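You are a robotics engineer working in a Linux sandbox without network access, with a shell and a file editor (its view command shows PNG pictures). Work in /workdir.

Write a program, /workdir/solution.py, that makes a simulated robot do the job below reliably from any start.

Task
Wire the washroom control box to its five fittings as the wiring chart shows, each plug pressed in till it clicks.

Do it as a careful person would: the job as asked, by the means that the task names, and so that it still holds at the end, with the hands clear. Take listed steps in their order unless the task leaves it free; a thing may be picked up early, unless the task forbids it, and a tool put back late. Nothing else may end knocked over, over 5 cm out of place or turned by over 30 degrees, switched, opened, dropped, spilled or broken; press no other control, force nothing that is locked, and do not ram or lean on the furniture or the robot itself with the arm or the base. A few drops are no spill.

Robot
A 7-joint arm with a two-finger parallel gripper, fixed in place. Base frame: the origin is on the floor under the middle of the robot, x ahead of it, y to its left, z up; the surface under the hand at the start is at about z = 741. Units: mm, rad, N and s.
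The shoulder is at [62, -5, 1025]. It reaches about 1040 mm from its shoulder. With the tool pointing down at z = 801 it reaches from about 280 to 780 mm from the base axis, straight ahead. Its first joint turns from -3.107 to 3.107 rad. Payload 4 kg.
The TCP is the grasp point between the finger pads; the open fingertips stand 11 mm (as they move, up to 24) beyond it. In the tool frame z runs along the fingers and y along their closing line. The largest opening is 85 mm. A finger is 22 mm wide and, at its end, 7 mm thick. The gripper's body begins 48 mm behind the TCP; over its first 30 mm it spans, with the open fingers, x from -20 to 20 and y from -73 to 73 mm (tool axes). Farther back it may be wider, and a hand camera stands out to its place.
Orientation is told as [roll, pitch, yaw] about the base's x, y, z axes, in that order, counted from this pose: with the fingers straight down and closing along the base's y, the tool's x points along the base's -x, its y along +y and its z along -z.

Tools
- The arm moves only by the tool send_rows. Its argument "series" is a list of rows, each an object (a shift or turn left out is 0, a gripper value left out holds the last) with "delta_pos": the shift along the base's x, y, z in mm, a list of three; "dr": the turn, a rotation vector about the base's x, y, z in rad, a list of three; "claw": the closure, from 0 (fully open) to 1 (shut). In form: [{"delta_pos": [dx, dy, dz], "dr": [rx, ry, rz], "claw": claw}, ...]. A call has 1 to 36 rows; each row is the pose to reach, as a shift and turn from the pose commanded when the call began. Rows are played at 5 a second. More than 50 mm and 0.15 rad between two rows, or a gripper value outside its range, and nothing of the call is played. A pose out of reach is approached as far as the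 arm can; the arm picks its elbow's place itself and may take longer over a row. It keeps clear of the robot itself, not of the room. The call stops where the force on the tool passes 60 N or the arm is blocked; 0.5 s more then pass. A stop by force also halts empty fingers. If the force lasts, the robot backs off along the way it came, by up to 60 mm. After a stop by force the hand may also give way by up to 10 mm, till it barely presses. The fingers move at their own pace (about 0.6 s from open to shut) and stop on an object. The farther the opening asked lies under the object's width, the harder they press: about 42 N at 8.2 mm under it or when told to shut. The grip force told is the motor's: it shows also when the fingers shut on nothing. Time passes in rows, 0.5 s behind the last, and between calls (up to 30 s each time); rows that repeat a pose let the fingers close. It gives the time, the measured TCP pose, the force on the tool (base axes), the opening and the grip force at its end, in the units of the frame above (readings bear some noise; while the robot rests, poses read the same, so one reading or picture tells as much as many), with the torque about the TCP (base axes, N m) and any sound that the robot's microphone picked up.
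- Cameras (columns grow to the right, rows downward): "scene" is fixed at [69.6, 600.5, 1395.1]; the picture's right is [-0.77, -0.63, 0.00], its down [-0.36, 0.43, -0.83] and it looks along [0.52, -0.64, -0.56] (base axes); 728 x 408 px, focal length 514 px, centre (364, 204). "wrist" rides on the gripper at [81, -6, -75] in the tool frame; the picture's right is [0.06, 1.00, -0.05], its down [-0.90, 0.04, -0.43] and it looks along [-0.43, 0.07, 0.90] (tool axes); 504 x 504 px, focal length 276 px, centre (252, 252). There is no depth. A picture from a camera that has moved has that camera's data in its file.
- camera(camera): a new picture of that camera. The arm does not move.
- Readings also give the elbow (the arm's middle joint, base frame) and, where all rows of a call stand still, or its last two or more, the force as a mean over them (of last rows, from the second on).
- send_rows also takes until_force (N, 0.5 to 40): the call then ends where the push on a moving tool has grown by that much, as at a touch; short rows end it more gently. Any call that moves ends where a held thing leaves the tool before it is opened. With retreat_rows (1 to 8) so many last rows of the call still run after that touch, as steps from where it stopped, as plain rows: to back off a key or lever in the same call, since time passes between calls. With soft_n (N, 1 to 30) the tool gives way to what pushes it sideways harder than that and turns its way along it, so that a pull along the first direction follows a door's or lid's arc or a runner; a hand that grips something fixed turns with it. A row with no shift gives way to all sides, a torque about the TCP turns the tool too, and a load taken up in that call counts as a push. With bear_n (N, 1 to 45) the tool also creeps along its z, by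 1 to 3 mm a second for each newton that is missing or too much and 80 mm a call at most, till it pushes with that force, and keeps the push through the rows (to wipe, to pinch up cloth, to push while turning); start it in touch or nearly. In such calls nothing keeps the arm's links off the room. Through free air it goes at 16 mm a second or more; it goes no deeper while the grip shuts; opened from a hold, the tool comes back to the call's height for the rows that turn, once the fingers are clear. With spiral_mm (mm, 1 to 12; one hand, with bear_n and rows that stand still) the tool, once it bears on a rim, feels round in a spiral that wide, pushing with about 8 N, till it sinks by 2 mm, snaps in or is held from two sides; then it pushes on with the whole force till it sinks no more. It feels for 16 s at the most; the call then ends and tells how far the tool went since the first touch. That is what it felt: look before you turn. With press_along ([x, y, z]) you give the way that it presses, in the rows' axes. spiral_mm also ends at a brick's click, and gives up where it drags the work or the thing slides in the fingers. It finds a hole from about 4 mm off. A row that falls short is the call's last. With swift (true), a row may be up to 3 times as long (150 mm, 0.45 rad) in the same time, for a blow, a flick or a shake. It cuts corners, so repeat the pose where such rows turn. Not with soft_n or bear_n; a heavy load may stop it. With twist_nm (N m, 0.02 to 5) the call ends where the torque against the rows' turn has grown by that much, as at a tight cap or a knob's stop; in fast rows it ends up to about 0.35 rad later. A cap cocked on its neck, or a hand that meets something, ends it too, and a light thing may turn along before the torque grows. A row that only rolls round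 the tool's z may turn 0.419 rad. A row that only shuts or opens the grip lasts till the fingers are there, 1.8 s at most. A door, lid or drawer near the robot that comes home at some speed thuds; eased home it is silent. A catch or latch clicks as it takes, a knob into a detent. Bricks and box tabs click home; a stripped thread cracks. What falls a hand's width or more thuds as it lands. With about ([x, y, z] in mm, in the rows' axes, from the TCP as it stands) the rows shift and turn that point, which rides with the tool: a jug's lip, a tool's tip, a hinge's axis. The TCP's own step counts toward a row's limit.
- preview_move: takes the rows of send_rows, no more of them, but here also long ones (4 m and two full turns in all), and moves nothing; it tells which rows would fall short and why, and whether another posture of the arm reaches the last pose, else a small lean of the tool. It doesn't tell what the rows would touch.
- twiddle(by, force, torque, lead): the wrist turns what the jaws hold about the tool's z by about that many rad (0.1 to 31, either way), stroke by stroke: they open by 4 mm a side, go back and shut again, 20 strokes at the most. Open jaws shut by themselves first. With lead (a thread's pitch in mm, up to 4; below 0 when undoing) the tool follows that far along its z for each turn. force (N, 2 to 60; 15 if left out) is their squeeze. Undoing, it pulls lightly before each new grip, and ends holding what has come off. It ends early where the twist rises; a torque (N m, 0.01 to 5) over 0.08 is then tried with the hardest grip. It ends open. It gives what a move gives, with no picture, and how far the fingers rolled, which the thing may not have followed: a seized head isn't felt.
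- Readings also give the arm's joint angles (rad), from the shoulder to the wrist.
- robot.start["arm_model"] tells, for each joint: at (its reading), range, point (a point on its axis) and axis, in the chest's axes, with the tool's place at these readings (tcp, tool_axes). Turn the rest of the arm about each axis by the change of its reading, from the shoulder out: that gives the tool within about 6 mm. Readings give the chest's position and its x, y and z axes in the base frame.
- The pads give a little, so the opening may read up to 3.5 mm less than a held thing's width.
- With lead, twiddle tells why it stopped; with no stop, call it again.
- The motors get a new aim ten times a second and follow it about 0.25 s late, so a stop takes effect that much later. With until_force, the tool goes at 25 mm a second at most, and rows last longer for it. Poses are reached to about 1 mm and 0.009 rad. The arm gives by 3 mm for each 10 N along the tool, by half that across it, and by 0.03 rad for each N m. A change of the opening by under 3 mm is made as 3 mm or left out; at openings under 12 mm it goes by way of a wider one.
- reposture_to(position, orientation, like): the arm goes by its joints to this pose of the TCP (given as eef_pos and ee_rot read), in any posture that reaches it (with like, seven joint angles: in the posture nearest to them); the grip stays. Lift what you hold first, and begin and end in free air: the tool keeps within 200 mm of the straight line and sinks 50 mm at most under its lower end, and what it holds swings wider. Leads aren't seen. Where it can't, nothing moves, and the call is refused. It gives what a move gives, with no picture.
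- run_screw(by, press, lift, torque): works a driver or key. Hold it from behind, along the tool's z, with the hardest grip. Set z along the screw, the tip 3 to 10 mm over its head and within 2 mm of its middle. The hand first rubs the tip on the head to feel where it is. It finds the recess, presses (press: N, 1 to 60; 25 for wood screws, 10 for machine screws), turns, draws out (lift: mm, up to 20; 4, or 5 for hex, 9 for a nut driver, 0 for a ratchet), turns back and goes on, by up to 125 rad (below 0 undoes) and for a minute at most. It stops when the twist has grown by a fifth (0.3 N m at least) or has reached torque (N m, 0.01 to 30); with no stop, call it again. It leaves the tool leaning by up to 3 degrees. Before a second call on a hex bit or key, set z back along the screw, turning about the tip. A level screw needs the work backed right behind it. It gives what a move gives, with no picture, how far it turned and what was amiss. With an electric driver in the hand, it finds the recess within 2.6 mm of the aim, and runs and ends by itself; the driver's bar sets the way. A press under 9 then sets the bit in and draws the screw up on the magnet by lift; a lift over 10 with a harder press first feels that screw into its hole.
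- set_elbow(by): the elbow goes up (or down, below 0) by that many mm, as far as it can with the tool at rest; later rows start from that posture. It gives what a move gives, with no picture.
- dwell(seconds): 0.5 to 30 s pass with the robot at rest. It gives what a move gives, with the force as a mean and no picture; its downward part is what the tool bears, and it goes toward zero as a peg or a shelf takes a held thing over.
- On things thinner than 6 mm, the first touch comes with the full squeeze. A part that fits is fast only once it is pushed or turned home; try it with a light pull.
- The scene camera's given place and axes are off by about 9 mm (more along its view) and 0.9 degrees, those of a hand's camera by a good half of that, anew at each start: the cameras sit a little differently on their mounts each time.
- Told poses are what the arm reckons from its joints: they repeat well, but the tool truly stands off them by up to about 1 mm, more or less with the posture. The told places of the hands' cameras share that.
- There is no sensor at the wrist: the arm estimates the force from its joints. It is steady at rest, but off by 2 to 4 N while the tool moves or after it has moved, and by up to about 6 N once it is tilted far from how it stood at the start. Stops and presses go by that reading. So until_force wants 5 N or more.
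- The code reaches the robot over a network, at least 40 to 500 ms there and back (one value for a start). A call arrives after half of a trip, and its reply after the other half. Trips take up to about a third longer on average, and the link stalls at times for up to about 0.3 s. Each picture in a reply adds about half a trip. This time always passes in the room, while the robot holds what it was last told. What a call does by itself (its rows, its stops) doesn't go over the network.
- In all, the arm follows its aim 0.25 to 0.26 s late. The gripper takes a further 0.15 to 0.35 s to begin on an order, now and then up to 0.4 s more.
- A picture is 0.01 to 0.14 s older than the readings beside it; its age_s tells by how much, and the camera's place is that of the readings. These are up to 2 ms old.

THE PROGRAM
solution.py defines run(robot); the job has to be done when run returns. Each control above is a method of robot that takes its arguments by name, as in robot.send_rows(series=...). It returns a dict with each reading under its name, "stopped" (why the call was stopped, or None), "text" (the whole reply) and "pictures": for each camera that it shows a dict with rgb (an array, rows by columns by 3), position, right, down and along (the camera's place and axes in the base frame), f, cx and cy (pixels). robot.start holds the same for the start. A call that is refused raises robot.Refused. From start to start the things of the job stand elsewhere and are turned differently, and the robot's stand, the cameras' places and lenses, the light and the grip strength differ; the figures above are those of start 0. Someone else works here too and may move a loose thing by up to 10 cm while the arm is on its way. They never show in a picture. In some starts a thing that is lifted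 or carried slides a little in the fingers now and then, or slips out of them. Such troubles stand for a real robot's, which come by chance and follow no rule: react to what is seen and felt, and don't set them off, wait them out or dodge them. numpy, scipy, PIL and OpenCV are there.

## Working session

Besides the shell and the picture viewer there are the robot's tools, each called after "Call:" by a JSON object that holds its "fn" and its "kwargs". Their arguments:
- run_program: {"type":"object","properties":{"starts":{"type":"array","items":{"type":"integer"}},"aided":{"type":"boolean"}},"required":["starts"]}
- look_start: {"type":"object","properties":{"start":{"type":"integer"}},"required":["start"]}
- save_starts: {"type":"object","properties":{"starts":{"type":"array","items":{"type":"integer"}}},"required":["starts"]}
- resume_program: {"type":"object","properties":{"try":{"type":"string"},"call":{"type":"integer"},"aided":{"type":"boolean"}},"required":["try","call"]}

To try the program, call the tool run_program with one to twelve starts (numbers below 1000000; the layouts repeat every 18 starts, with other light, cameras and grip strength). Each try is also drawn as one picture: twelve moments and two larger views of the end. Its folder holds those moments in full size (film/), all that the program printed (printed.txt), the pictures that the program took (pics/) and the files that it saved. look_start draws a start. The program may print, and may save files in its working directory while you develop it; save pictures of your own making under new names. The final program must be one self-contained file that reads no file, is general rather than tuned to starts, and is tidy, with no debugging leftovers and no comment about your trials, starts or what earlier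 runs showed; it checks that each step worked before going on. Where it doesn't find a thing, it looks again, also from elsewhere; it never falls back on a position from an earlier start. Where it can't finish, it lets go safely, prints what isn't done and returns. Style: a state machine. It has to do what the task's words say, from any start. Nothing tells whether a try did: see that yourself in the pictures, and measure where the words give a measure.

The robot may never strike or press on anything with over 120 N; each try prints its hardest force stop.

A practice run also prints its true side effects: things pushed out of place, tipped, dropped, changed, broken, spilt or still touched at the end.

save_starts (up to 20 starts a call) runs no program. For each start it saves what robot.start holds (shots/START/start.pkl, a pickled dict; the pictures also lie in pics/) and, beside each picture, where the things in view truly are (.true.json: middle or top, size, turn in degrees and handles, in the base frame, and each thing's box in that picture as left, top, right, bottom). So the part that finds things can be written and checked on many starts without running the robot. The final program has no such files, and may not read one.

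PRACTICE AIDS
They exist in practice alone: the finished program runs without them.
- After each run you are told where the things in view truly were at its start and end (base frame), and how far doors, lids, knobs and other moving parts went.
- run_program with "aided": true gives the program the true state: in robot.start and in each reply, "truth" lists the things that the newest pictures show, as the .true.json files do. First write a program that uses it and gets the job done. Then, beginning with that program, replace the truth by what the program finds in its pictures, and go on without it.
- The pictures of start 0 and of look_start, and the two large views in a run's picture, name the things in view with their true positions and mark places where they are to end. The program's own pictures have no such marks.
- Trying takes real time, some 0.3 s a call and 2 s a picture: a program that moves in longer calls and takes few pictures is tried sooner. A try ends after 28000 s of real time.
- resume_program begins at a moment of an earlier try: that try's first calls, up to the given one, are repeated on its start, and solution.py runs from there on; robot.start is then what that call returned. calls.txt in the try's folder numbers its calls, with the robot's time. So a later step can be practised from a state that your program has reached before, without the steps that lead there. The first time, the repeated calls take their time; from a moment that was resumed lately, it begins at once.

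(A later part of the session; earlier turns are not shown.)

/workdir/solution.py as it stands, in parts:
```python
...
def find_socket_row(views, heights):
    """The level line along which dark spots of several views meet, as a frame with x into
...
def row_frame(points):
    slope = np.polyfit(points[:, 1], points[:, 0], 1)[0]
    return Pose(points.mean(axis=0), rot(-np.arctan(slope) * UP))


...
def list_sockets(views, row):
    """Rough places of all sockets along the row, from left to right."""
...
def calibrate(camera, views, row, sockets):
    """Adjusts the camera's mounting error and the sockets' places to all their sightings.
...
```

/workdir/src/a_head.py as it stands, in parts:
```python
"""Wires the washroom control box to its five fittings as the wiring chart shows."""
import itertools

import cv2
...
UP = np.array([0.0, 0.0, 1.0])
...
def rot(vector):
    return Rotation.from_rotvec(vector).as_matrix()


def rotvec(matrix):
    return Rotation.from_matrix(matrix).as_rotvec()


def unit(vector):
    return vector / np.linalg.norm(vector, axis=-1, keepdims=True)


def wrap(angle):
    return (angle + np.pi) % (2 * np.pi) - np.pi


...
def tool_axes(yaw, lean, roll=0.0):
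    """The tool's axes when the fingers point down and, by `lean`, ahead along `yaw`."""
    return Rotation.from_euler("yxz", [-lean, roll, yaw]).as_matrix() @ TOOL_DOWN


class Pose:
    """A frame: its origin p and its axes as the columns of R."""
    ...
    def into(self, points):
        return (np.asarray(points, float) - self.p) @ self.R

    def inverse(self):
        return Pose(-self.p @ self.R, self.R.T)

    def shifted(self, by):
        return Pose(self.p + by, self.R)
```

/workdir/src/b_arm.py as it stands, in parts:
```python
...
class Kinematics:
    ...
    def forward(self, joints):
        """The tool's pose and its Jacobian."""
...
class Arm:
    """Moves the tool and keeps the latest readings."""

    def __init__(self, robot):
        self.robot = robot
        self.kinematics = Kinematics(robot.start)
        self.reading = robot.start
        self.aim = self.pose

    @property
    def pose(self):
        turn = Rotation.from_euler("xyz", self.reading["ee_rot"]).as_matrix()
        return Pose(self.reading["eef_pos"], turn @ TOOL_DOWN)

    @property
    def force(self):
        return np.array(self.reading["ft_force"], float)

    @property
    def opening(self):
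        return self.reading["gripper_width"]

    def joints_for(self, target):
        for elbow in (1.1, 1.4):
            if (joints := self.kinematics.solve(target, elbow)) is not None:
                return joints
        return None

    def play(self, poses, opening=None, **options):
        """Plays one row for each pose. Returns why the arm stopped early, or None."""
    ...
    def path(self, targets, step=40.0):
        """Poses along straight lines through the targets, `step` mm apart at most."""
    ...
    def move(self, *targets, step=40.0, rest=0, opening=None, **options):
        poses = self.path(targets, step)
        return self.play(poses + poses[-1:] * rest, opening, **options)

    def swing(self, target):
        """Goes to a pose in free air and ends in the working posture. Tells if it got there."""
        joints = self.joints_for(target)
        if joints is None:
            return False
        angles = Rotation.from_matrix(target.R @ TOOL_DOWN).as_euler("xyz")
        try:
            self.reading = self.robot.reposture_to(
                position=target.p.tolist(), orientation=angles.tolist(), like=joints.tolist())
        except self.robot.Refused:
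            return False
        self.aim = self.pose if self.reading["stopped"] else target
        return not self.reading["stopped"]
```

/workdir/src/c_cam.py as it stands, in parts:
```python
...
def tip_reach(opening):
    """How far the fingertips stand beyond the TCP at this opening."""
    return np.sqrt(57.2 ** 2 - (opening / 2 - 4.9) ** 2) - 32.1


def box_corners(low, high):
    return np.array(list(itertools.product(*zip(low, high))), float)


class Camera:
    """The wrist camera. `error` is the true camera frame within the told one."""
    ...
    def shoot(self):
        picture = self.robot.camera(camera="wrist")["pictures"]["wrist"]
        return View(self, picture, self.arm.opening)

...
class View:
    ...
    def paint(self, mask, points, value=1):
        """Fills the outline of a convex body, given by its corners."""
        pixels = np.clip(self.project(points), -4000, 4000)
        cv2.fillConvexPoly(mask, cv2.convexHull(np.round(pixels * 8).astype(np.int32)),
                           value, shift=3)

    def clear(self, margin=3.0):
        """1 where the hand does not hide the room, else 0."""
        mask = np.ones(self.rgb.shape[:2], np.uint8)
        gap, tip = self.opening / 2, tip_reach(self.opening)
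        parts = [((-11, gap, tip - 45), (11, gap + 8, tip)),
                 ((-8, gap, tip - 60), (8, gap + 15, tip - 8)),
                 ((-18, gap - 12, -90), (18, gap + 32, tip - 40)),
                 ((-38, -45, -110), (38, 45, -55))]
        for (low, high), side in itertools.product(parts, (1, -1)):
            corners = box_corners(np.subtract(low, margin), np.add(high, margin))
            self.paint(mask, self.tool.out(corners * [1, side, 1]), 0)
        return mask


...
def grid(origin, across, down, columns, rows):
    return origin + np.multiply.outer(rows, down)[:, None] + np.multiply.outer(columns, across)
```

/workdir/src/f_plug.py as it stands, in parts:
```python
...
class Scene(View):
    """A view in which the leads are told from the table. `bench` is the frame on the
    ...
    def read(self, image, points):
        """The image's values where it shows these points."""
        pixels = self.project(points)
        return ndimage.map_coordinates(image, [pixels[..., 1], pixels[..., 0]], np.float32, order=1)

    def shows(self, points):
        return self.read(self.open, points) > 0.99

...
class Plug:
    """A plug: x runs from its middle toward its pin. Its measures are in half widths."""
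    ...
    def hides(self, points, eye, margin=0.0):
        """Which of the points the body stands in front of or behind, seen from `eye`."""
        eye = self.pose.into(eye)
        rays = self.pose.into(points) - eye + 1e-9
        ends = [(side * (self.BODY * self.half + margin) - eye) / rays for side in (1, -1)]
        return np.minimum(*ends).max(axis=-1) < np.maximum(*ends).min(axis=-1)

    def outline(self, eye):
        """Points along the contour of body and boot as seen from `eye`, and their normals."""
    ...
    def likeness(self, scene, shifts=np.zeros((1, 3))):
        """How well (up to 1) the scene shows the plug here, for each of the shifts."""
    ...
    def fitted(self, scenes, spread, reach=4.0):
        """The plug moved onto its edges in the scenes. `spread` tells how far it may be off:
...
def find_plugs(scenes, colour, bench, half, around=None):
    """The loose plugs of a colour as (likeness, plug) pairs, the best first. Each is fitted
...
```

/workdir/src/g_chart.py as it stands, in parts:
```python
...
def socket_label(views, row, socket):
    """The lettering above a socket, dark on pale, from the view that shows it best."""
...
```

```bash
cd /workdir && python3 - <<'EOF'
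s=open('src/b_arm.py').read().replace("for elbow in (1.1, 1.4):","for elbow in (1.1, 1.4, 0.8):")
s=s.replace('''    def joints_for(self''','''    @property
    def joints(self):
        return np.array(self.reading["joint angles"], float)

    def joints_for(self''')
s=s.replace('''    def swing(self, target):''','''    def grip(self, opening):
        self.move(self.aim, opening=opening, rest=1)

    def swing(self, target):''')
open('src/b_arm.py','w').write(s)
s=open('src/c_cam.py').read()
a=s.index('        gap, tip = self.opening / 2');b=s.index('        return mask')
s=s[:a]+'''        for low, high in gripper_boxes(self.opening):
            self.paint(mask, self.tool.out(box_corners(low - margin, high + margin)), 0)
'''+s[b:]
s=s.replace('''def box_corners(''','''def gripper_boxes(opening):
    """The gripper as boxes in the tool frame, each given by its low and its high corner."""
    gap, tip = opening / 2, tip_reach(opening)
    half = np.array([((-11, gap, tip - 65), (11, gap + 8, tip)),
                     ((-8, gap, tip - 60), (8, gap + 15, tip - 8)),
                     ((-18, gap + 2, -75), (18, gap + 32, tip - 40)),
                     ((-18, 0, -90), (18, 62, -55)),
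                     ((-38, 0, -110), (38, 45, -60))])
    return np.vstack([half, np.sort(half * [1, -1, 1], axis=1)])


def box_corners(''')
open('src/c_cam.py','w').write(s)
s=open('src/a_head.py').read().replace("import itertools\n","import collections\nimport enum\nimport functools\nimport itertools\n")
open('src/a_head.py','w').write(s)
EOF
cat > src/h_bench.py <<'EOF'

# ---------------------------------------------------------------- moving about the bench

@functools.lru_cache(maxsize=None)
def hand_points(opening):
    """Points all over the gripper, its camera and the wrist, in the tool frame."""
    boxes = [*gripper_boxes(opening), ((60, -34, -110), (115, 28, -62)),
             ((-62, -30, -120), (-40, 30, -80)), ((-42, -42, -260), (42, 42, -110))]
    return np.array([point for low, high in boxes for point in itertools.product(
        *(np.linspace(a, b, 2 + int((b - a) / 14)) for a, b in zip(low, high)))])


class Bench:
    """The table, the board with its sockets, and what is plugged into them."""

    def __init__(self, sockets):
        self.sockets = sockets
        self.row = row_frame(sockets)
        self.yaw = rotvec(self.row.R)[2]
        self.table = self.row.p[2] - 48.0   # until it has been felt
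        self.half = 7.4                     # a plug's half width, until one has been gripped
        self.seated = set()

    @property
    def frame(self):
        return Pose([*self.row.p[:2], self.table], self.row.R)

    def entering(self, socket, depth, slope=0.0):
        """The pose of a plug whose tip is that deep in the socket."""
        return (Pose(self.sockets[socket], self.row.R) @ Pose([depth, 0, 0], rot([0, -slope, 0]))
                @ Pose([-Plug.PIN * self.half, 0, 0], np.eye(3)))

    def home(self, socket):
        return self.entering(socket, (Plug.PIN - Plug.BODY[0]) * self.half)

    def clearance(self, tool, opening):
        """How far the hand keeps from the board, the chart behind it and the seated plugs."""
        local = self.frame.into(self.sockets)
        right, left, level = local[:, 1].min(), local[:, 1].max(), local[:, 2].mean()
        boxes = [((-15, right - 75, 0), (130, left + 75, 14)),
                 ((0, right - 50, 0), (130, left + 50, level + 42)),
                 ((14, right - 40, 0), (130, left + 40, level + 100)),
                 ((130, right, 0), (400, left, 400))]
        boxes += [(local[k] - [40, 8, 8], local[k] + [0, 8, 8]) for k in self.seated]
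        low, high = np.transpose(boxes, (1, 0, 2))
        points = self.frame.into(tool.out(hand_points(round(opening))))[:, None]
        return np.linalg.norm(points - np.clip(points, low, high), axis=2).min()


class Pilot:
    """Takes the empty hand from place to place, over the board and the leads."""

    def __init__(self, arm, camera, bench):
        self.arm, self.camera, self.bench = arm, camera, bench

    def allows(self, tool, opening, margin=5.0):
        return self.bench.clearance(tool, opening) > margin and self.arm.joints_for(tool) is not None

    def raised(self, tool, height):
        """The pose lifted to that height over the table, and drawn back a little."""
        rise = max(self.bench.table + height - tool.p[2], 0.0)
        return tool.shifted(rise * (UP - 0.2 * unit(tool.p * [1, 1, 0])))

    def swing_is_free(self, target):
        joints = self.arm.joints_for(target)
        if joints is None:
            return False
        way = [self.arm.kinematics.forward(q)[0] for q in np.linspace(self.arm.joints, joints, 16)]
        return all(tool.p[2] > self.bench.table + 85
                   and self.bench.clearance(tool, self.arm.opening) > 12 for tool in way)

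    def travel(self, target):
        """Tells if the hand got there."""
        for height in (105, 150, 200, 270):
            start, end = self.raised(self.arm.aim, height), self.raised(target, height)
            if start.p[2] > self.arm.aim.p[2]:
                self.arm.move(start, step=25)
            if self.swing_is_free(end) and self.arm.swing(end):
                return end.p[2] == target.p[2] or not self.arm.move(target, step=20, rest=1)
        return False

    def open_wide(self):
        if self.arm.opening < 80:
            for height in (105, 150, 200):
                if self.bench.clearance(self.raised(self.arm.aim, height), 85) > 12:
                    break
            self.arm.move(self.raised(self.arm.aim, height), step=25)
            self.arm.grip(85)

    def look(self, point, choices):
        """A scene of the point from the first of the (turn, dip, distance) choices that the
        arm can take, in a list that is empty if it can take none."""
        self.open_wide()
        for turn, dip, distance in choices:
            target = self.camera.aimed(point, self.bench.yaw + turn, dip, distance)
            if self.allows(target, 85, 18) and self.travel(target):
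                return [Scene(self.camera.shoot(), self.bench.frame)]
        return []

EOF
cat > src/i_plan.py <<'EOF'

# ---------------------------------------------------------------- planning

Grasp = collections.namedtuple("Grasp", "tool opening for_socket")


def trace_cord(plug, scenes, table):
    """Frames along the plug's cord from the boot on, with x pointing back to the plug."""
    images = [cv2.GaussianBlur(scene.strength[plug.colour], (0, 0), 1.5) for scene in scenes]
    point, yaw, slope = plug.pose.out([-Plug.PIN * plug.half, 0, 0]), plug.yaw, plug.slope
    turns = np.array(list(itertools.product(np.linspace(-0.6, 0.6, 17), np.linspace(-0.4, 0.4, 9))))
    frames = []
    for _ in range(14):
        yaws, slopes = (turns + [yaw, 0.8 * slope]).T
        ways = np.c_[np.cos(yaws) * np.cos(slopes), np.sin(yaws) * np.cos(slopes), np.sin(slopes)]
        ahead = point - ways[:, None] * np.array([4.0, 8.0, 12.0])[:, None]
        ahead[..., 2] = np.maximum(ahead[..., 2], table + 2.3)
        support = np.mean([scene.read(image, ahead) for scene, image in zip(scenes, images)], axis=(0, 2))
        best = np.argmax(support - 0.3 * np.sum(turns ** 2, axis=1))
        if support[best] < 0.3:
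            break
        point, yaw, slope = ahead[best, 1], yaws[best], slopes[best]
        frames.append(Pose(point, rot(yaw * UP)))
    return frames


def clutter(plug, scenes, middle, table):
    """Points on a 2 mm lattice around `middle` that leads take up, but for the plug's body,
    and for each whether it has the plug's colour."""
    steps = np.arange(-36, 37, 2.0)
    points = np.stack(np.meshgrid(middle[0] + steps, middle[1] + steps, table + np.arange(3, 56, 2.0)), -1)
    points = points.reshape(-1, 3)
    for scene in scenes:
        points = points[(scene.has("any", points) > 0.7) | ~scene.shows(points)]
    votes = np.zeros((len(COLOURS), len(points)))
    for scene in scenes:
        eye = scene.pose.p
        seen = np.array([scene.has(colour, points) > 0.7 for colour in COLOURS]) & scene.shows(points)
        on_plug = plug.hides(points, eye, 1.5) & seen[COLOURS.index(plug.colour)]
        before = np.linalg.norm(points - eye, axis=1) < np.linalg.norm(plug.pose.p - eye)
        votes += np.where(on_plug, -9.0 * before, seen)
    taken = votes.max(axis=0) >= max(2, len(scenes) - 1)
    return points[taken], votes.argmax(axis=0)[taken] == COLOURS.index(plug.colour)


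def jaws_at(frame, along, turn, lean, depth, opening):
    """The tool's pose with the fingertips' middle at `along` on the frame's x axis and their
    lowest corner `depth` under it, when they have shut to `opening`."""
    axes = tool_axes(turn, lean)
    tips = np.array([along, 0, 11 * abs(np.sin(lean)) - depth])
    return frame @ Pose(tips - axes[:, 2] * tip_reach(opening), axes)


def obstruction(tool, opening, width, points, own):
    """How much of the clutter is in the way of the fingers or would end up between them."""
    x, y, z = tool.into(points).T
    y, above = np.abs(y), tip_reach(opening) - z
    swept = (np.abs(x) < 12) & (above > -0.5) & (y < opening / 2 + np.clip(7 + 0.35 * above, 7, 14))
    return np.sum(swept & ~(own & (y < width / 2 + 2.5)))


def rank_grasps(plug, scenes, bench):
    """Ways to take the plug as (cost, grasp) pairs: square on its body, to plug it in, or
    askew or by its cord, to lay it somewhere better."""
    width, height = 2 * plug.half, plug.pose.p[2] - bench.table
    level = Pose(plug.pose.p, rot(plug.yaw * UP))
    sloped = level @ Pose(np.zeros(3), rot([0, -plug.slope, 0]))
    around = clutter(plug, scenes, plug.pose.p, bench.table)
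    askew = 25 * max(abs(plug.slope) - 0.07, abs(plug.pose.R[2, 1]) - 0.15, 0)
    ranked = []

    def offer(cost, tool, opening, thickness, for_socket, near):
        cost += 0.25 * obstruction(tool, opening, thickness, *near)
        ranked.append((cost, Grasp(tool, opening, for_socket)))

    for along, lean, depth, room in itertools.product((-1, -6, 3), (0.25, 0.37, 0.5), (5.2, 1.6), (10, 6)):
        cost = 0.3 * abs(along + 1) + 4 * (lean - 0.25) + (depth < 5) * 4 * lean + 0.1 * (10 - room)
        offer(cost + 4 * askew, jaws_at(sloped, along, 0, lean, depth, width), width + room, width, True, around)
    leans, flips = (0.25, 0.0, 0.5), (0, np.pi)
    for along, turn, flip, lean in itertools.product((0, -12, 14), (0, -0.5, 0.5, -0.9, 0.9), flips, leans):
        span = width * np.cos(turn) + 2 * width * abs(np.sin(turn))
        if not (along and turn):
            tool = jaws_at(level, along, turn + flip, lean, min(height - 5.5, 5), width)
            offer(5 + 0.05 * abs(along) + 4 * abs(turn) + 0.3 * flip + abs(lean - 0.2), tool, span + 7, width, False, around)
    boot = Pose(plug.pose.out([-Plug.BODY[0] * plug.half - 13, 0, 0]), level.R)
    for k, frame in enumerate([boot] + trace_cord(plug, scenes, bench.table)[1::2]):
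        near = clutter(plug, scenes, frame.p, bench.table)
        for flip, lean in itertools.product(flips, leans):
            tool = jaws_at(frame, 0, flip, lean, min(frame.p[2] - bench.table - 0.5, 7), 4)
            offer(6.5 + k + 0.3 * flip + 6 * lean, tool, 15, 6, False, near)
    return sorted(ranked, key=lambda pair: pair[0])


def free_places(scenes, bench):
    """Points of the table in front of the board, and how much bare table a plug that lay
    there, pointing at the board, would have around it."""
    frame = bench.frame
    local = grid(np.zeros(3), [0, 1, 0], [1, 0, 0], np.arange(-450, 450, 2.0), np.arange(-380, -30, 2.0))
    points = frame.out(local)
    distances = [np.linalg.norm(points - scene.pose.p, axis=2) + 9999 * ~scene.shows(points) for scene in scenes]
    taken = np.array([scene.has("any", points) > 0.2 for scene in scenes])
    bare = ~np.take_along_axis(taken, np.argmin(distances, axis=0)[None], 0)[0] & (np.min(distances, axis=0) < 999)
    for socket in frame.into(bench.sockets[list(bench.seated)]):
        bare &= (np.abs(local[..., 1] - socket[1]) > 12) | (local[..., 0] < -110)
    room = ndimage.minimum_filter1d(2 * ndimage.distance_transform_edt(np.pad(bare, 1))[1:-1, 1:-1], 31, axis=0)
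    return points[:-30:5, ::5].reshape(-1, 3), room[:-30:5, ::5].ravel()


def crowding(plug, scenes, colour):
    """The share of the plug's surroundings that a lead of this colour takes up."""
    scene = min(scenes, key=lambda scene: np.linalg.norm(scene.pose.p - plug.pose.p))
    points, normals = plug.outline(scene.pose.p)
    return scene.has(colour, points[:, None] + normals[:, None] * np.arange(3, 14, 2.0)[:, None]).mean()


def choose_lead(loose, wanted, scenes, bench):
    """The lead to begin with, so that wired cords come to lie on few plugs that still wait."""
    def harm(first, later):
        sockets = bench.frame.into(bench.sockets[wanted[first]])[:, 1]
        route = np.r_[sockets, [bench.frame.into(plug.pose.p)[1] for plug in loose[first]]]
        total = 4 * sum(crowding(plug, scenes, later) for plug in loose[first])
        for y in (bench.frame.into(plug.pose.p)[1] for plug in loose[later]):
            total += (np.exp(-((sockets - y) / 35) ** 2).sum() + 0.3 * (sockets.min() < y < sockets.max())
                      + 0.5 * (route.min() < y < route.max()))
        return total

    harms = {pair: harm(*pair) for pair in itertools.permutations(loose, 2)}
    return min(itertools.permutations(loose),
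               key=lambda order: sum(harms[pair] for pair in itertools.combinations(order, 2)))[0]


def choose_end(plugs, sockets, scenes, bench):
    """Which of a lead's loose plugs goes into which socket now, so that the other is
    neither dragged about nor covered."""
    def cost(plug, socket):
        goal = bench.sockets[socket]
        total = 3 * crowding(plug, scenes, "any") + np.linalg.norm(goal - plug.pose.p) / 1000
        for other in plugs:
            if other is not plug:
                here, there, target = bench.frame.into([plug.pose.p, other.pose.p, goal])[:, 1]
                total += (max(np.linalg.norm(goal - other.pose.p) - 400, 0) / 150
                          + np.exp(-((target - there) / 35) ** 2) + 0.6 * ((here - there) * (target - there) < 0))
        return total

    return min(itertools.product(plugs, sockets), key=lambda pair: cost(*pair))

EOF
cat > src/j_job.py <<'EOF'

# ---------------------------------------------------------------- the job

class State(enum.Enum):
    FIND_SOCKETS = enum.auto()
    READ_CHART = enum.auto()
    FEEL_TABLE = enum.auto()
    CHOOSE = enum.auto()
    INSPECT = enum.auto()
    PICK = enum.auto()
    CARRY = enum.auto()
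    INSERT = enum.auto()
    RELEASE = enum.auto()
    LAY_DOWN = enum.auto()
    CHECK = enum.auto()
    FINISH = enum.auto()
    DONE = enum.auto()


class Job:
    """The state machine. Each state is the method of its name, which returns the next state."""

    TRIES = 14          # for each lead
    NOSE_UP = 0.035     # pushing bends the hand nose down by about as much

    def __init__(self, robot):
        self.robot = robot
        self.arm = Arm(robot)
        self.camera = Camera(robot, self.arm)
        self.bench = self.pilot = None
        self.labels = []                        # the lettering above each socket
        self.wiring = {}                        # colour: its two sockets
        self.tries = collections.Counter()      # colour: how often it has been gone for
        self.widths = []                        # of the plugs gripped so far
        self.misses = []                        # tool poses of grasps that came to nothing
        self.overview, self.closeups = [], []
        self.plug = self.socket = self.grasp = None
        self.held = None                        # the plug's pose in the tool frame

    def run(self):
        state = State.FIND_SOCKETS
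        while state is not State.DONE:
            state = getattr(self, state.name.lower())()

    # -------- getting to know the bench

    def views_from(self, poses):
        return [self.camera.shoot() for pose in poses if self.arm.swing(pose)]

    def find_sockets(self):
        """Finds the ten sockets from afar, then measures them, and the camera, from near by."""
        aimed, views = self.camera.aimed, []
        for ahead, aside in ((715, 80), (715, 220), (680, -80), (820, 60)):
            views += self.views_from(
                aimed(np.array([ahead, aside + y, 790.0]), 0, dip, distance) for y, dip, distance in
                ((-210, 0.95, 400), (-210, 0.6, 300), (0, 0.6, 300), (210, 0.6, 300), (210, 0.95, 400)))
            row = find_socket_row(views, np.arange(720, 860, 2.0))
            if row is None or len(sockets := list_sockets(views, row)) < 10:
                continue
            views += self.views_from(
                aimed(sockets[k], rotvec(row.R)[2] + turn, dip, 230) for k, turn, dip in
                ((1, 0, 0.55), (2, -0.6, 0.7), (5, -0.6, 0.45), (5, 0, 0.78), (5, 0.6, 0.45),
                 (7, 0.6, 0.7), (8, 0, 0.55)))
            sockets, sightings = calibrate(self.camera, views, row, sockets)
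            row = row_frame(sockets)
            if sightings.min() >= 2 and np.abs(row.into(sockets)[:, [0, 2]]).max() < 3:
                self.bench = Bench(sockets)
                self.pilot = Pilot(self.arm, self.camera, self.bench)
                self.labels = [socket_label(views, row, socket) for socket in sockets]
                return State.READ_CHART
        return State.FINISH

    def read_chart(self):
        for aside, distance in ((0, 440), (-90, 400), (90, 400), (0, 360), (0, 520)):
            middle = self.bench.row.out([230, aside - 20, 230])
            for scene in self.pilot.look(middle, [(0, dip, distance) for dip in (0.5, 0.58, 0.66)]):
                self.wiring = read_chart(scene, self.labels) or {}
                if self.wiring:
                    return State.FEEL_TABLE
        return State.FINISH

    def survey(self, back=120, turn=0.0):
        """Takes new pictures of all the table in front of the board."""
        frame = self.bench.frame
        sweep = np.linspace(-330, 330, 4) * (1 if frame.into(self.arm.pose.p)[1] < 0 else -1)
        choices = [(turn, 1.2, 350), (turn, 1.05, 380), (0, 1.35, 350), (0, 0.9, 420)]
        self.overview = [scene for y in sweep for scene in self.pilot.look(frame.out([-back, y, 0]), choices)]

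    def feel_table(self):
        """Touches a bare spot with the fingertips to learn the table's height."""
        self.survey()
        places, room = free_places(self.overview, self.bench)
        merit = np.minimum(room, 45) - 0.05 * np.linalg.norm(places - self.bench.frame.out([-130, 0, 0]), axis=1)
        self.arm.grip(15)
        for place in places[np.argsort(-merit)[:60:20]]:
            down = jaws_at(Pose(place, self.bench.row.R), 0, 0, 0.25, 0, 15)
            if self.pilot.travel(down.shifted(18 * UP)) and self.arm.move(down.shifted(-15 * UP), step=1, until_force=6):
                self.bench.table = self.arm.pose.out([11, 0, tip_reach(15)])[2]
                return State.CHOOSE
        return State.FINISH

    # -------- one plug

    def wanted(self):
        """For each lead that is not done, its empty sockets."""
        empty = {colour: [k for k in sockets if k not in self.bench.seated] for colour, sockets in self.wiring.items()}
        return {colour: sockets for colour, sockets in empty.items() if sockets}

    def loose_plugs(self, scenes, colour, around=None):
        found = find_plugs(scenes, colour, self.bench.frame, self.bench.half, around)
        homes = [self.bench.home(k).p for k in self.bench.seated]
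        return [plug for _, plug in found if all(np.linalg.norm(plug.pose.p - home) > 20 for home in homes)]

    def choose(self):
        """Looks over the table and settles which plug goes into which socket next."""
        wanted = {colour: sockets for colour, sockets in self.wanted().items() if self.tries[colour] < self.TRIES}
        if not wanted:
            return State.CHECK
        for outlook in ((120, 0.0), (60, 0.5), (230, -0.5)):
            if not self.overview:
                self.survey(*outlook)
            loose = {colour: plugs[:len(sockets)] for colour, sockets in wanted.items()
                     if (plugs := self.loose_plugs(self.overview, colour))}
            if loose:
                rank = {colour: (self.tries[colour] // 7, len(wanted[colour])) for colour in loose}
                first = {colour: plugs for colour, plugs in loose.items() if rank[colour] == min(rank.values())}
                colour = choose_lead(first, wanted, self.overview, self.bench)
                self.plug, self.socket = choose_end(loose[colour], wanted[colour], self.overview, self.bench)
                return State.INSPECT
            self.overview = []
        self.tries.update(dict.fromkeys(wanted, self.TRIES // 2))
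        return State.CHECK

    def start_over(self):
        self.overview = []
        return State.CHOOSE

    def measure_plug(self):
        """Fits the plug to the close-ups. One that seems to lie flat is taken to do so."""
        plug = self.plug.fitted(self.closeups, (2, 2, 2, 0.2, 0.2, 0.2, 0.3), 2.5)
        pose, rest = plug.pose, self.bench.table + self.bench.half
        if pose.p[2] < rest + 1.8 and abs(plug.slope) < 0.04:
            pose = Pose([*pose.p[:2], rest], rot(plug.yaw * UP))
        lowest = rest + 1.5 * self.bench.half * abs(pose.R[2, 0])
        self.plug = Plug(plug.colour, pose.shifted(UP * max(lowest - pose.p[2], 0)), self.bench.half)

    def plan_grasp(self):
        """The best grasp that the arm can make and that has not just failed, or None."""
        def repeats(tool):
            return sum(np.linalg.norm(tool.p - miss.p) < 12 and abs(tool.R[:, 1] @ miss.R[:, 1]) > 0.95
                       for miss in self.misses)

        ranked = rank_grasps(self.plug, self.closeups, self.bench)
        for _, grasp in sorted(ranked, key=lambda pair: pair[0] + 10 * repeats(pair[1].tool)):
            at_socket = self.bench.home(self.socket) @ self.plug.pose.inverse() @ grasp.tool
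            if (self.pilot.allows(grasp.tool, grasp.opening, 3)
                    and self.pilot.allows(self.hover(grasp.tool), grasp.opening)
                    and self.pilot.allows(self.pilot.raised(grasp.tool, 150), grasp.opening)
                    and not (grasp.for_socket and self.arm.joints_for(at_socket.shifted(12 * self.bench.row.R[:, 0])) is None)):
                return grasp
        return None

    @staticmethod
    def hover(tool):
        return tool.shifted(-50 * tool.R[:, 2])

    def inspect(self):
        """Looks at the plug from three sides and plans how to take it."""
        colour, place = self.plug.colour, self.plug.pose.p
        self.tries[colour] += 1
        self.closeups = []
        for side in (-1, 0, 1):
            angles = ((1.2, 0.95), (0.8, 0.9), (0.5, 0.8)) if side else ((0, 1.25), (0, 1.1), (0, 0.9), (0, 0.7))
            self.closeups += self.pilot.look(place, [(side * turn, dip, distance) for turn, dip in angles
                                                     for distance in (215, 250, 290)])
        plugs = self.loose_plugs(self.closeups, colour, place)[:len(self.wanted()[colour])]
        if not plugs:
            return self.start_over()
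        self.plug = min(plugs, key=lambda plug: np.linalg.norm(plug.pose.p - place))
        self.measure_plug()
        self.grasp = self.plan_grasp()
        return State.PICK if self.grasp else self.start_over()

    def pick(self):
        """Makes sure that the plug is still there, goes down, grips and checks the grip."""
        arm, grasp = self.arm, self.grasp
        arm.grip(grasp.opening)
        if not self.pilot.travel(self.hover(grasp.tool)):
            self.misses.append(grasp.tool)
            return self.start_over()
        scene, before = Scene(self.camera.shoot(), self.bench.frame), self.plug
        if before.likeness(scene)[0] < min(before.likeness(earlier)[0] for earlier in self.closeups) - 0.35:
            return self.start_over()
        self.closeups.append(scene)
        self.plug = before.fitted([scene], LYING, 2.0)
        target = self.plug.pose @ before.pose.inverse() @ grasp.tool if grasp.for_socket else grasp.tool
        arm.aim = arm.pose
        arm.move(target, step=4, until_force=8)
        if np.linalg.norm(arm.pose.p - target.p) < 2.5:
            arm.grip(0)
            if not grasp.for_socket or abs(arm.opening - 2 * self.bench.half) < 1.5:
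                self.held = arm.pose.inverse() @ self.plug.pose
                if not grasp.for_socket:
                    return State.LAY_DOWN
                self.widths.append(arm.opening)
                self.bench.half = np.median(self.widths) / 2
                self.held = Pose(self.held.p * [1, 0, 1], target.R.T @ rot(self.plug.yaw * UP) @ rot([0, -self.plug.slope, 0]))
                return State.CARRY
            arm.grip(grasp.opening)
        self.misses.append(grasp.tool)
        arm.move(self.hover(target), step=10)
        return self.start_over()

    def holding(self, plug_pose):
        """The tool's pose that puts the held plug at this pose."""
        return plug_pose @ self.held.inverse()

    def tow(self, *targets):
        """Moves with a lead in the hand and stops if it snags. Tells if the hand got there."""
        poses = self.arm.path(targets, step=12)
        for first in range(0, len(poses), 24):
            if self.arm.play(poses[first:first + 24], until_force=9):
                return False
            joints = self.arm.joints_for(self.arm.aim)
            if (joints is not None and abs(joints[2] - self.arm.joints[2]) > 0.4
                    and self.arm.aim.p[2] > self.bench.table + 60):
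                self.arm.swing(self.arm.aim)
        return True

    def plug_sits_well(self):
        """Looks at the plug in the hand. Small shifts are taken into account."""
        scene = Scene(self.camera.shoot(), self.bench.frame, margin=0)
        meant = self.plug.at(scene.tool @ self.held)
        found = meant.fitted([scene], (1.5, 1, 1.5, 0.01, 0.05, 0.02, 0.03), 3.5)
        tip = meant.pose.into(found.pose.out([Plug.PIN * meant.half, 0, 0]))
        if abs(tip[2]) > 1.2:
            self.held = self.held @ Pose([0, 0, tip[2]], np.eye(3))
        return found.likeness(scene)[0] > 0.6 and abs(tip[2]) < 4

    def lost_plug(self):
        self.arm.grip(30)
        return self.start_over()

    def carry(self):
        """Lifts the plug over the other leads and brings it in front of its socket."""
        arm, row = self.arm, self.bench.row
        x, y, _ = row.into(self.plug.pose.p)
        clear = arm.aim.shifted(row.out([min(x, -100), y, 35]) - self.plug.pose.p)
        before = self.holding(self.bench.entering(self.socket, -85, self.NOSE_UP)).shifted(35 * UP)
        arrived = self.tow(arm.aim.shifted(-30 * arm.aim.R[:, 2]), clear, before)
        if arm.opening < self.bench.half:
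            return self.lost_plug()
        return State.INSERT if arrived and self.plug_sits_well() else State.LAY_DOWN

    def tip(self):
        return (self.arm.pose @ self.held).out([Plug.PIN * self.bench.half, 0, 0])

    def depth(self):
        return (self.tip() - self.bench.sockets[self.socket]) @ self.bench.row.R[:, 0]

    def clicked(self):
        return "snap" in (self.arm.reading.get("heard") or "")

    def push(self, force):
        self.arm.move(self.arm.aim.shifted(self.bench.row.R @ [22, 0, 4]), step=1.5, until_force=force)
        return self.clicked()

    def insert(self):
        """Feels for the socket and presses till the plug clicks; where it jams, at other slopes."""
        arm, axis = self.arm, self.bench.row.R[:, 0]

        def at(depth, slope=0.0):
            return self.holding(self.bench.entering(self.socket, depth, self.NOSE_UP + slope))

        arm.move(at(-28).shifted(30 * UP), at(-22), step=15)
        for slope in (0.0, 0.09, -0.09):
            arm.aim = arm.pose
            arm.move(at(-6, slope), step=5, until_force=8)
            arm.move(at(14, slope), step=1.5, until_force=7)
            home = self.clicked()
            if not home:
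                arm.play([arm.aim] * 3, bear_n=28, spiral_mm=4, press_along=axis.tolist(),
                         about=(self.tip() - arm.pose.p).tolist())
                home = self.clicked() or (self.depth() > 2 and self.push(42))
            if home:
                return State.RELEASE
            arm.move(arm.aim.shifted(-30 * axis), step=4)
            if arm.opening < self.bench.half:
                return self.lost_plug()
        arm.move(at(-60).shifted(35 * UP), step=15)
        return State.LAY_DOWN

    def release(self):
        arm, axis = self.arm, self.bench.row.R[:, 0]
        if arm.force @ axis > -12:
            self.push(15)
        arm.move(arm.aim.shifted(0.15 * (arm.force @ axis) * axis))
        arm.grip(2 * self.bench.half + 9)
        arm.move(arm.aim.shifted(70 * UP - 16 * axis), step=20)
        self.bench.seated.add(self.socket)
        self.misses = []
        return self.start_over()

    def lay_down(self):
        """Lays the held plug on bare table, pointing at the board, to take it anew from there."""
        arm, bench = self.arm, self.bench
        now = self.plug.at(arm.pose @ self.held)
        places, room = free_places(self.overview + self.closeups, bench)
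        merit = np.minimum(room, 30) - 0.06 * np.linalg.norm(places - now.pose.p, axis=1)
        for socket in bench.seated.intersection(self.wiring[now.colour]):
            merit -= 0.3 * np.maximum(np.linalg.norm(places - bench.sockets[socket], axis=1) - 280, 0)
        turn = wrap(bench.yaw - now.yaw)
        goals = (Pose(place + (bench.half + 1) * UP, rot((now.yaw + share * turn) * UP))
                 for share in (1, 0.7, 0.4, 0) for place in places[np.argsort(-merit)[:60:3]])
        goal = next((goal for goal in goals if self.pilot.allows(self.holding(goal), 30, 10)), self.plug.pose)
        down = self.holding(goal)
        tips = down.out(box_corners((-11, -8, tip_reach(0)), (11, 8, 0)))
        down = down.shifted(UP * max(bench.table + 2 - tips[:, 2].min(), 0))
        self.tow(self.pilot.raised(arm.aim, 55), self.pilot.raised(arm.aim, 85), down.shifted(60 * UP))
        arm.move(arm.aim.shifted(UP * (down.p[2] - arm.aim.p[2])), step=4, until_force=8)
        self.plug = self.plug.at(arm.pose @ self.held)
        arm.grip(max(arm.opening + 10, 20))
        arm.move(self.hover(arm.aim), step=15)
        self.misses.append(self.grasp.tool)
        return State.INSPECT if self.tries[now.colour] < self.TRIES else self.start_over()

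    # -------- the end

    def check(self):
        """Looks at every socket that took a plug. One that has lost it is wired again."""
        for colour, socket in sorted(((colour, k) for colour, sockets in self.wiring.items()
                                      for k in sockets if k in self.bench.seated), key=lambda pair: pair[1]):
            home = Plug(colour, self.bench.home(socket), self.bench.half)
            scenes = self.pilot.look(home.pose.p, [(0, dip, 220) for dip in (1.15, 1.0, 0.85, 0.7)])
            found = home.fitted(scenes, (2, 1, 0.3, 0.05, 0.03, 0.03, 0.05))
            if found.likeness(scenes[0])[0] < 0.4:
                self.bench.seated.remove(socket)
        unfinished = any(self.tries[colour] < self.TRIES for colour in self.wanted())
        return self.start_over() if unfinished else State.FINISH

    def finish(self):
        if self.bench is None:
            print("Not done: the sockets were not found, so nothing is wired.")
            return State.DONE
        self.pilot.open_wide()
        self.pilot.travel(Pose(self.bench.frame.out([-200, 0, 260]), tool_axes(self.bench.yaw, 0.1)))
        if not self.wiring:
            print("Not done: the wiring chart could not be read, so nothing is wired.")
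        for colour, sockets in self.wanted().items():
            print(f"Not done: {len(sockets)} of the {colour} lead's plugs could not be plugged in.")
        return State.DONE


def run(robot):
    Job(robot).run()
EOF
cat > dev.py <<'EOF'


# ================= development wrapper
import pickle,traceback,time
def run(robot):
    np.set_printoptions(precision=1,suppress=True,linewidth=200)
    out=open('out.txt','w');log=[];st={'tag':'','truth':None}
    def P(*a): print(*a,file=out,flush=True)
    class R:
        start=robot.start;Refused=robot.Refused
        def camera(s,**k):
            r=robot.camera(**k);p=r['pictures']['wrist'];st['truth']=r.get('truth')
            log.append((st['tag'],p,dict({k:v for k,v in job.arm.reading.items() if k not in('pictures','arm_model','text')},truth=r.get('truth'))));return r
        def note(s,r,n,k):
            k={a:b for a,b in k.items() if a in('until_force','bear_n')}
            if r['stopped'] or r.get('heard'):
                P('     .',n,k,'t',r['time_s'],'F',np.array(r['ft_force']),'open',r['gripper_width'],r.get('heard'),(r['stopped'] or '')[:60],'depth %.1f'%((job.arm.__class__.pose.fget(type('A',(),{'reading':r}))@job.held).out([Plug.PIN*job.bench.half,0,0])-job.bench.sockets[job.socket]).dot(job.bench.row.R[:,0]) if st['tag'] in('insert','release') else '')
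            return r
        def send_rows(s,**k): return s.note(robot.send_rows(**k),'rows',k)
        def reposture_to(s,**k):
            try: return s.note(robot.reposture_to(**k),'swing',k)
            except robot.Refused as e: P('     . refused',str(e)[:100]);raise
    job=Job(R())
    def show(p): return f'{job.bench.frame.into(p.pose.p)} yaw {np.degrees(p.yaw):.0f} slope {np.degrees(p.slope):.1f} roll {np.degrees(p.pose.R[2,1]):.0f}'
    def true(p):
        T=[t for t in st['truth'] or () if t['name']==p.colour+' plug']
        if not T: return ''
        t=min(T,key=lambda t:np.linalg.norm(t['centre']-p.pose.p));return f"| true-est {p.pose.into(t['centre'])} yaw {t['yaw']+90} slope {t['tilt']-90}"
    def wrapstate(name):
        f=getattr(job,name)
        def g():
            st['tag']=name;n0=len(log);t0=time.process_time();nxt=f();x=''
            if name=='find_sockets' and job.bench: x=f'{job.bench.sockets[0]} {job.bench.sockets[-1]} {job.camera.error.p}'
            if name=='read_chart': x=job.wiring
            if name=='feel_table': x=f'{job.bench.table:.1f} {job.bench.row.p[2]-job.bench.table:.1f}'
            if nxt is State.INSPECT: x=f'{job.plug.colour}->{job.socket} {show(job.plug)}'
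            if nxt is State.PICK: g_=job.grasp;x=f'{show(job.plug)} {true(job.plug)} GRASP {g_.for_socket} open {g_.opening:.0f} at {job.plug.pose.into(g_.tool.out([0,0,25]))} z {(job.plug.pose.R.T@g_.tool.R[:,2]).round(2).tolist()} y {(job.plug.pose.R.T@g_.tool.R[:,1]).round(2).tolist()}'
            if name=='pick': x=f'open {job.arm.opening} {true(job.plug)}'
            if name=='carry' and len(log)>n0: x=true(job.plug.at(job.arm.pose@job.held))
            P(f"{job.arm.reading['time_s']:.0f}s #{n0}-{len(log)} cpu {time.process_time()-t0:.0f} {name}>{nxt.name}",x);return nxt
        setattr(job,name,g)
    for s in State:
        if s is not State.DONE: wrapstate(s.name.lower())
    try: job.run()
    except Exception: P(traceback.format_exc());print('CRASH')
    P('END',job.bench and sorted(job.bench.seated),dict(job.tries))
    if job.bench: pickle.dump((job.bench.sockets,job.camera.error.p,job.camera.error.R),open('cal.pkl','wb'));pickle.dump((job.bench.table,job.bench.half),open('table.pkl','wb'))
    pickle.dump((robot.start,[(t,{k:v for k,v in p.items() if k!='rgb'},r) for t,p,r in log]),open('log.pkl','wb'))
EOF
cat src/*.py dev.py > solution.py && python3 -c "import solution" && ls runs/008_start5/pics | head -5; du -sh runs; df -h . | tail -1
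```

```text
000_scene.json
000_scene.png
000_wrist.json
000_wrist.png
003_wrist.json
527M	runs
/dev/vda        252G  2.0G   80G   3% /
```

Call:
{"fn": "run_program", "kwargs": {"starts": [2,5,9], "aided": true}}

```text
start 2: the program ran to its end; ended at 281 s after 123 calls; force stops 0; side effects: cw black lead a is still touched; picture: runs/012_start2/film.png
truly, at the start (base frame, mm): red lead middle [504.0, 288.0, 751.0]; red plug middle [599.0, 320.0, 756.0], turned -107.0 degrees; red plug middle [630.0, 197.0, 756.0], turned -117.0 degrees; green lead middle [410.0, -215.0, 751.0]; green plug middle [479.0, -100.0, 756.0], turned -30.0 degrees; green plug middle [476.0, -158.0, 756.0], turned -31.0 degrees; black lead middle [513.0, 56.0, 751.0]; black plug middle [627.0, 87.0, 756.0], turned -91.0 degrees; black plug middle [626.0, 23.0, 756.0], turned -90.0 degrees; blue lead middle [547.0, 457.0, 751.0]; blue plug middle [635.0, 455.0, 756.0], turned -123.0 degrees; blue plug middle [673.0, 405.0, 756.0], turned -99.0 degrees; yellow lead middle [542.0, -16.0, 752.0]; yellow plug middle [614.0, -40.0, 756.0], turned -123.0 degrees; yellow plug middle [594.0, -156.0, 756.0], turned -123.0 degrees
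truly, at the end (base frame, mm): red lead middle [600.0, 291.0, 767.0]; red plug middle [700.0, 431.0, 795.0], turned -92.0 degrees; red plug middle [687.0, 146.0, 795.0], turned -93.0 degrees; green lead middle [410.0, -215.0, 751.0]; green plug middle [479.0, -100.0, 756.0], turned -30.0 degrees; green plug middle [476.0, -158.0, 756.0], turned -31.0 degrees; black lead middle [543.0, 54.0, 761.0]; black plug middle [680.0, 76.0, 794.0], turned -92.0 degrees; black plug middle [626.0, 23.0, 756.0], turned -88.0 degrees; blue lead middle [547.0, 457.0, 751.0]; blue plug middle [635.0, 455.0, 756.0], turned -123.0 degrees; blue plug middle [673.0, 405.0, 756.0], turned -99.0 degrees; yellow lead middle [542.0, -16.0, 752.0]; yellow plug middle [614.0, -40.0, 756.0], turned -122.0 degrees; yellow plug middle [594.0, -155.0, 756.0], turned -123.0 degrees; wiring chart middle [914.0, 48.0, 923.0], turned -94.0 degrees
CRASH

start 5: the program ran to its end; ended at 1673 s after 824 calls; force stops 0; side effects: none; picture: runs/012_start5/film.png
truly, at the start (base frame, mm): red lead middle [552.0, 157.0, 748.0]; red plug middle [666.0, 233.0, 752.0], turned -62.0 degrees; red plug middle [654.0, 154.0, 752.0], turned -60.0 degrees; green lead middle [531.0, -201.0, 749.0]; green plug middle [598.0, -181.0, 752.0], turned -115.0 degrees; green plug middle [681.0, -259.0, 752.0], turned -108.0 degrees; black lead middle [490.0, 89.0, 747.0]; black plug middle [608.0, 100.0, 752.0], turned -101.0 degrees; black plug middle [597.0, 37.0, 752.0], turned -100.0 degrees; blue lead middle [523.0, 389.0, 747.0]; blue plug middle [644.0, 410.0, 752.0], turned -97.0 degrees; blue plug middle [627.0, 362.0, 752.0], turned -79.0 degrees; yellow lead middle [497.0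, -98.0, 747.0]; yellow plug middle [570.0, -5.0, 752.0], turned -63.0 degrees; yellow plug middle [616.0, -72.0, 752.0], turned -50.0 degrees
truly, at the end (base frame, mm): red lead middle [632.0, 203.0, 785.0]; red plug middle [679.0, 393.0, 791.0], turned -83.0 degrees; red plug middle [697.0, 111.0, 791.0], turned -85.0 degrees; green lead middle [617.0, 101.0, 770.0]; green plug middle [699.0, 75.0, 791.0], turned -86.0 degrees; green plug middle [691.0, 195.0, 791.0], turned -85.0 degrees; black lead middle [623.0, 92.0, 771.0]; black plug middle [654.0, 49.0, 759.0], turned -67.0 degrees; black plug middle [701.0, 40.0, 791.0], turned -87.0 degrees; blue lead middle [655.0, -49.0, 785.0]; blue plug middle [717.0, -217.0, 791.0], turned -91.0 degrees; blue plug middle [704.0, 4.0, 791.0], turned -86.0 degrees; yellow lead middle [598.0, -78.0, 765.0]; yellow plug middle [706.0, -32.0, 791.0], turned -86.0 degrees; yellow plug middle [711.0, -115.0, 791.0], turned -86.0 degrees
CRASH

start 9: the program ran to its end; ended at 252 s after 92 calls; force stops 0; side effects: cw black lead b is still touched; picture: runs/012_start9/film.png
truly, at the start (base frame, mm): red lead middle [524.0, 366.0, 752.0]; red plug middle [652.0, 361.0, 755.0], turned -90.0 degrees; red plug middle [609.0, 291.0, 755.0], turned -114.0 degrees; green lead middle [411.0, -126.0, 751.0]; green plug middle [526.0, -119.0, 755.0], turned -101.0 degrees; green plug middle [519.0, -135.0, 755.0], turned -86.0 degrees; black lead middle [534.0, 155.0, 751.0]; black plug middle [629.0, 138.0, 755.0], turned -130.0 degrees; black plug middle [630.0, 51.0, 755.0], turned -126.0 degrees; blue lead middle [467.0, 458.0, 751.0]; blue plug middle [547.0, 460.0, 755.0], turned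 -101.0 degrees; blue plug middle [593.0, 417.0, 756.0], turned -128.0 degrees; yellow lead middle [511.0, -35.0, 751.0]; yellow plug middle [634.0, -43.0, 755.0], turned -97.0 degrees; yellow plug middle [607.0, -87.0, 755.0], turned -95.0 degrees
truly, at the end (base frame, mm): red lead middle [524.0, 366.0, 752.0]; red plug middle [652.0, 361.0, 755.0], turned -90.0 degrees; red plug middle [609.0, 291.0, 755.0], turned -114.0 degrees; green lead middle [411.0, -126.0, 751.0]; green plug middle [526.0, -119.0, 755.0], turned -101.0 degrees; green plug middle [519.0, -135.0, 755.0], turned -86.0 degrees; black lead middle [615.0, 219.0, 767.0]; black plug middle [721.0, 338.0, 794.0], turned -92.0 degrees; black plug middle [707.0, 84.0, 794.0], turned -92.0 degrees; blue lead middle [467.0, 458.0, 751.0]; blue plug middle [547.0, 460.0, 755.0], turned -101.0 degrees; blue plug middle [593.0, 417.0, 756.0], turned -128.0 degrees; yellow lead middle [511.0, -35.0, 751.0]; yellow plug middle [634.0, -43.0, 755.0], turned -97.0 degrees; yellow plug middle [607.0, -87.0, 755.0], turned -95.0 degrees; wiring chart middle [943.0, 169.0, 935.0], turned -94.0 degrees
CRASH
```

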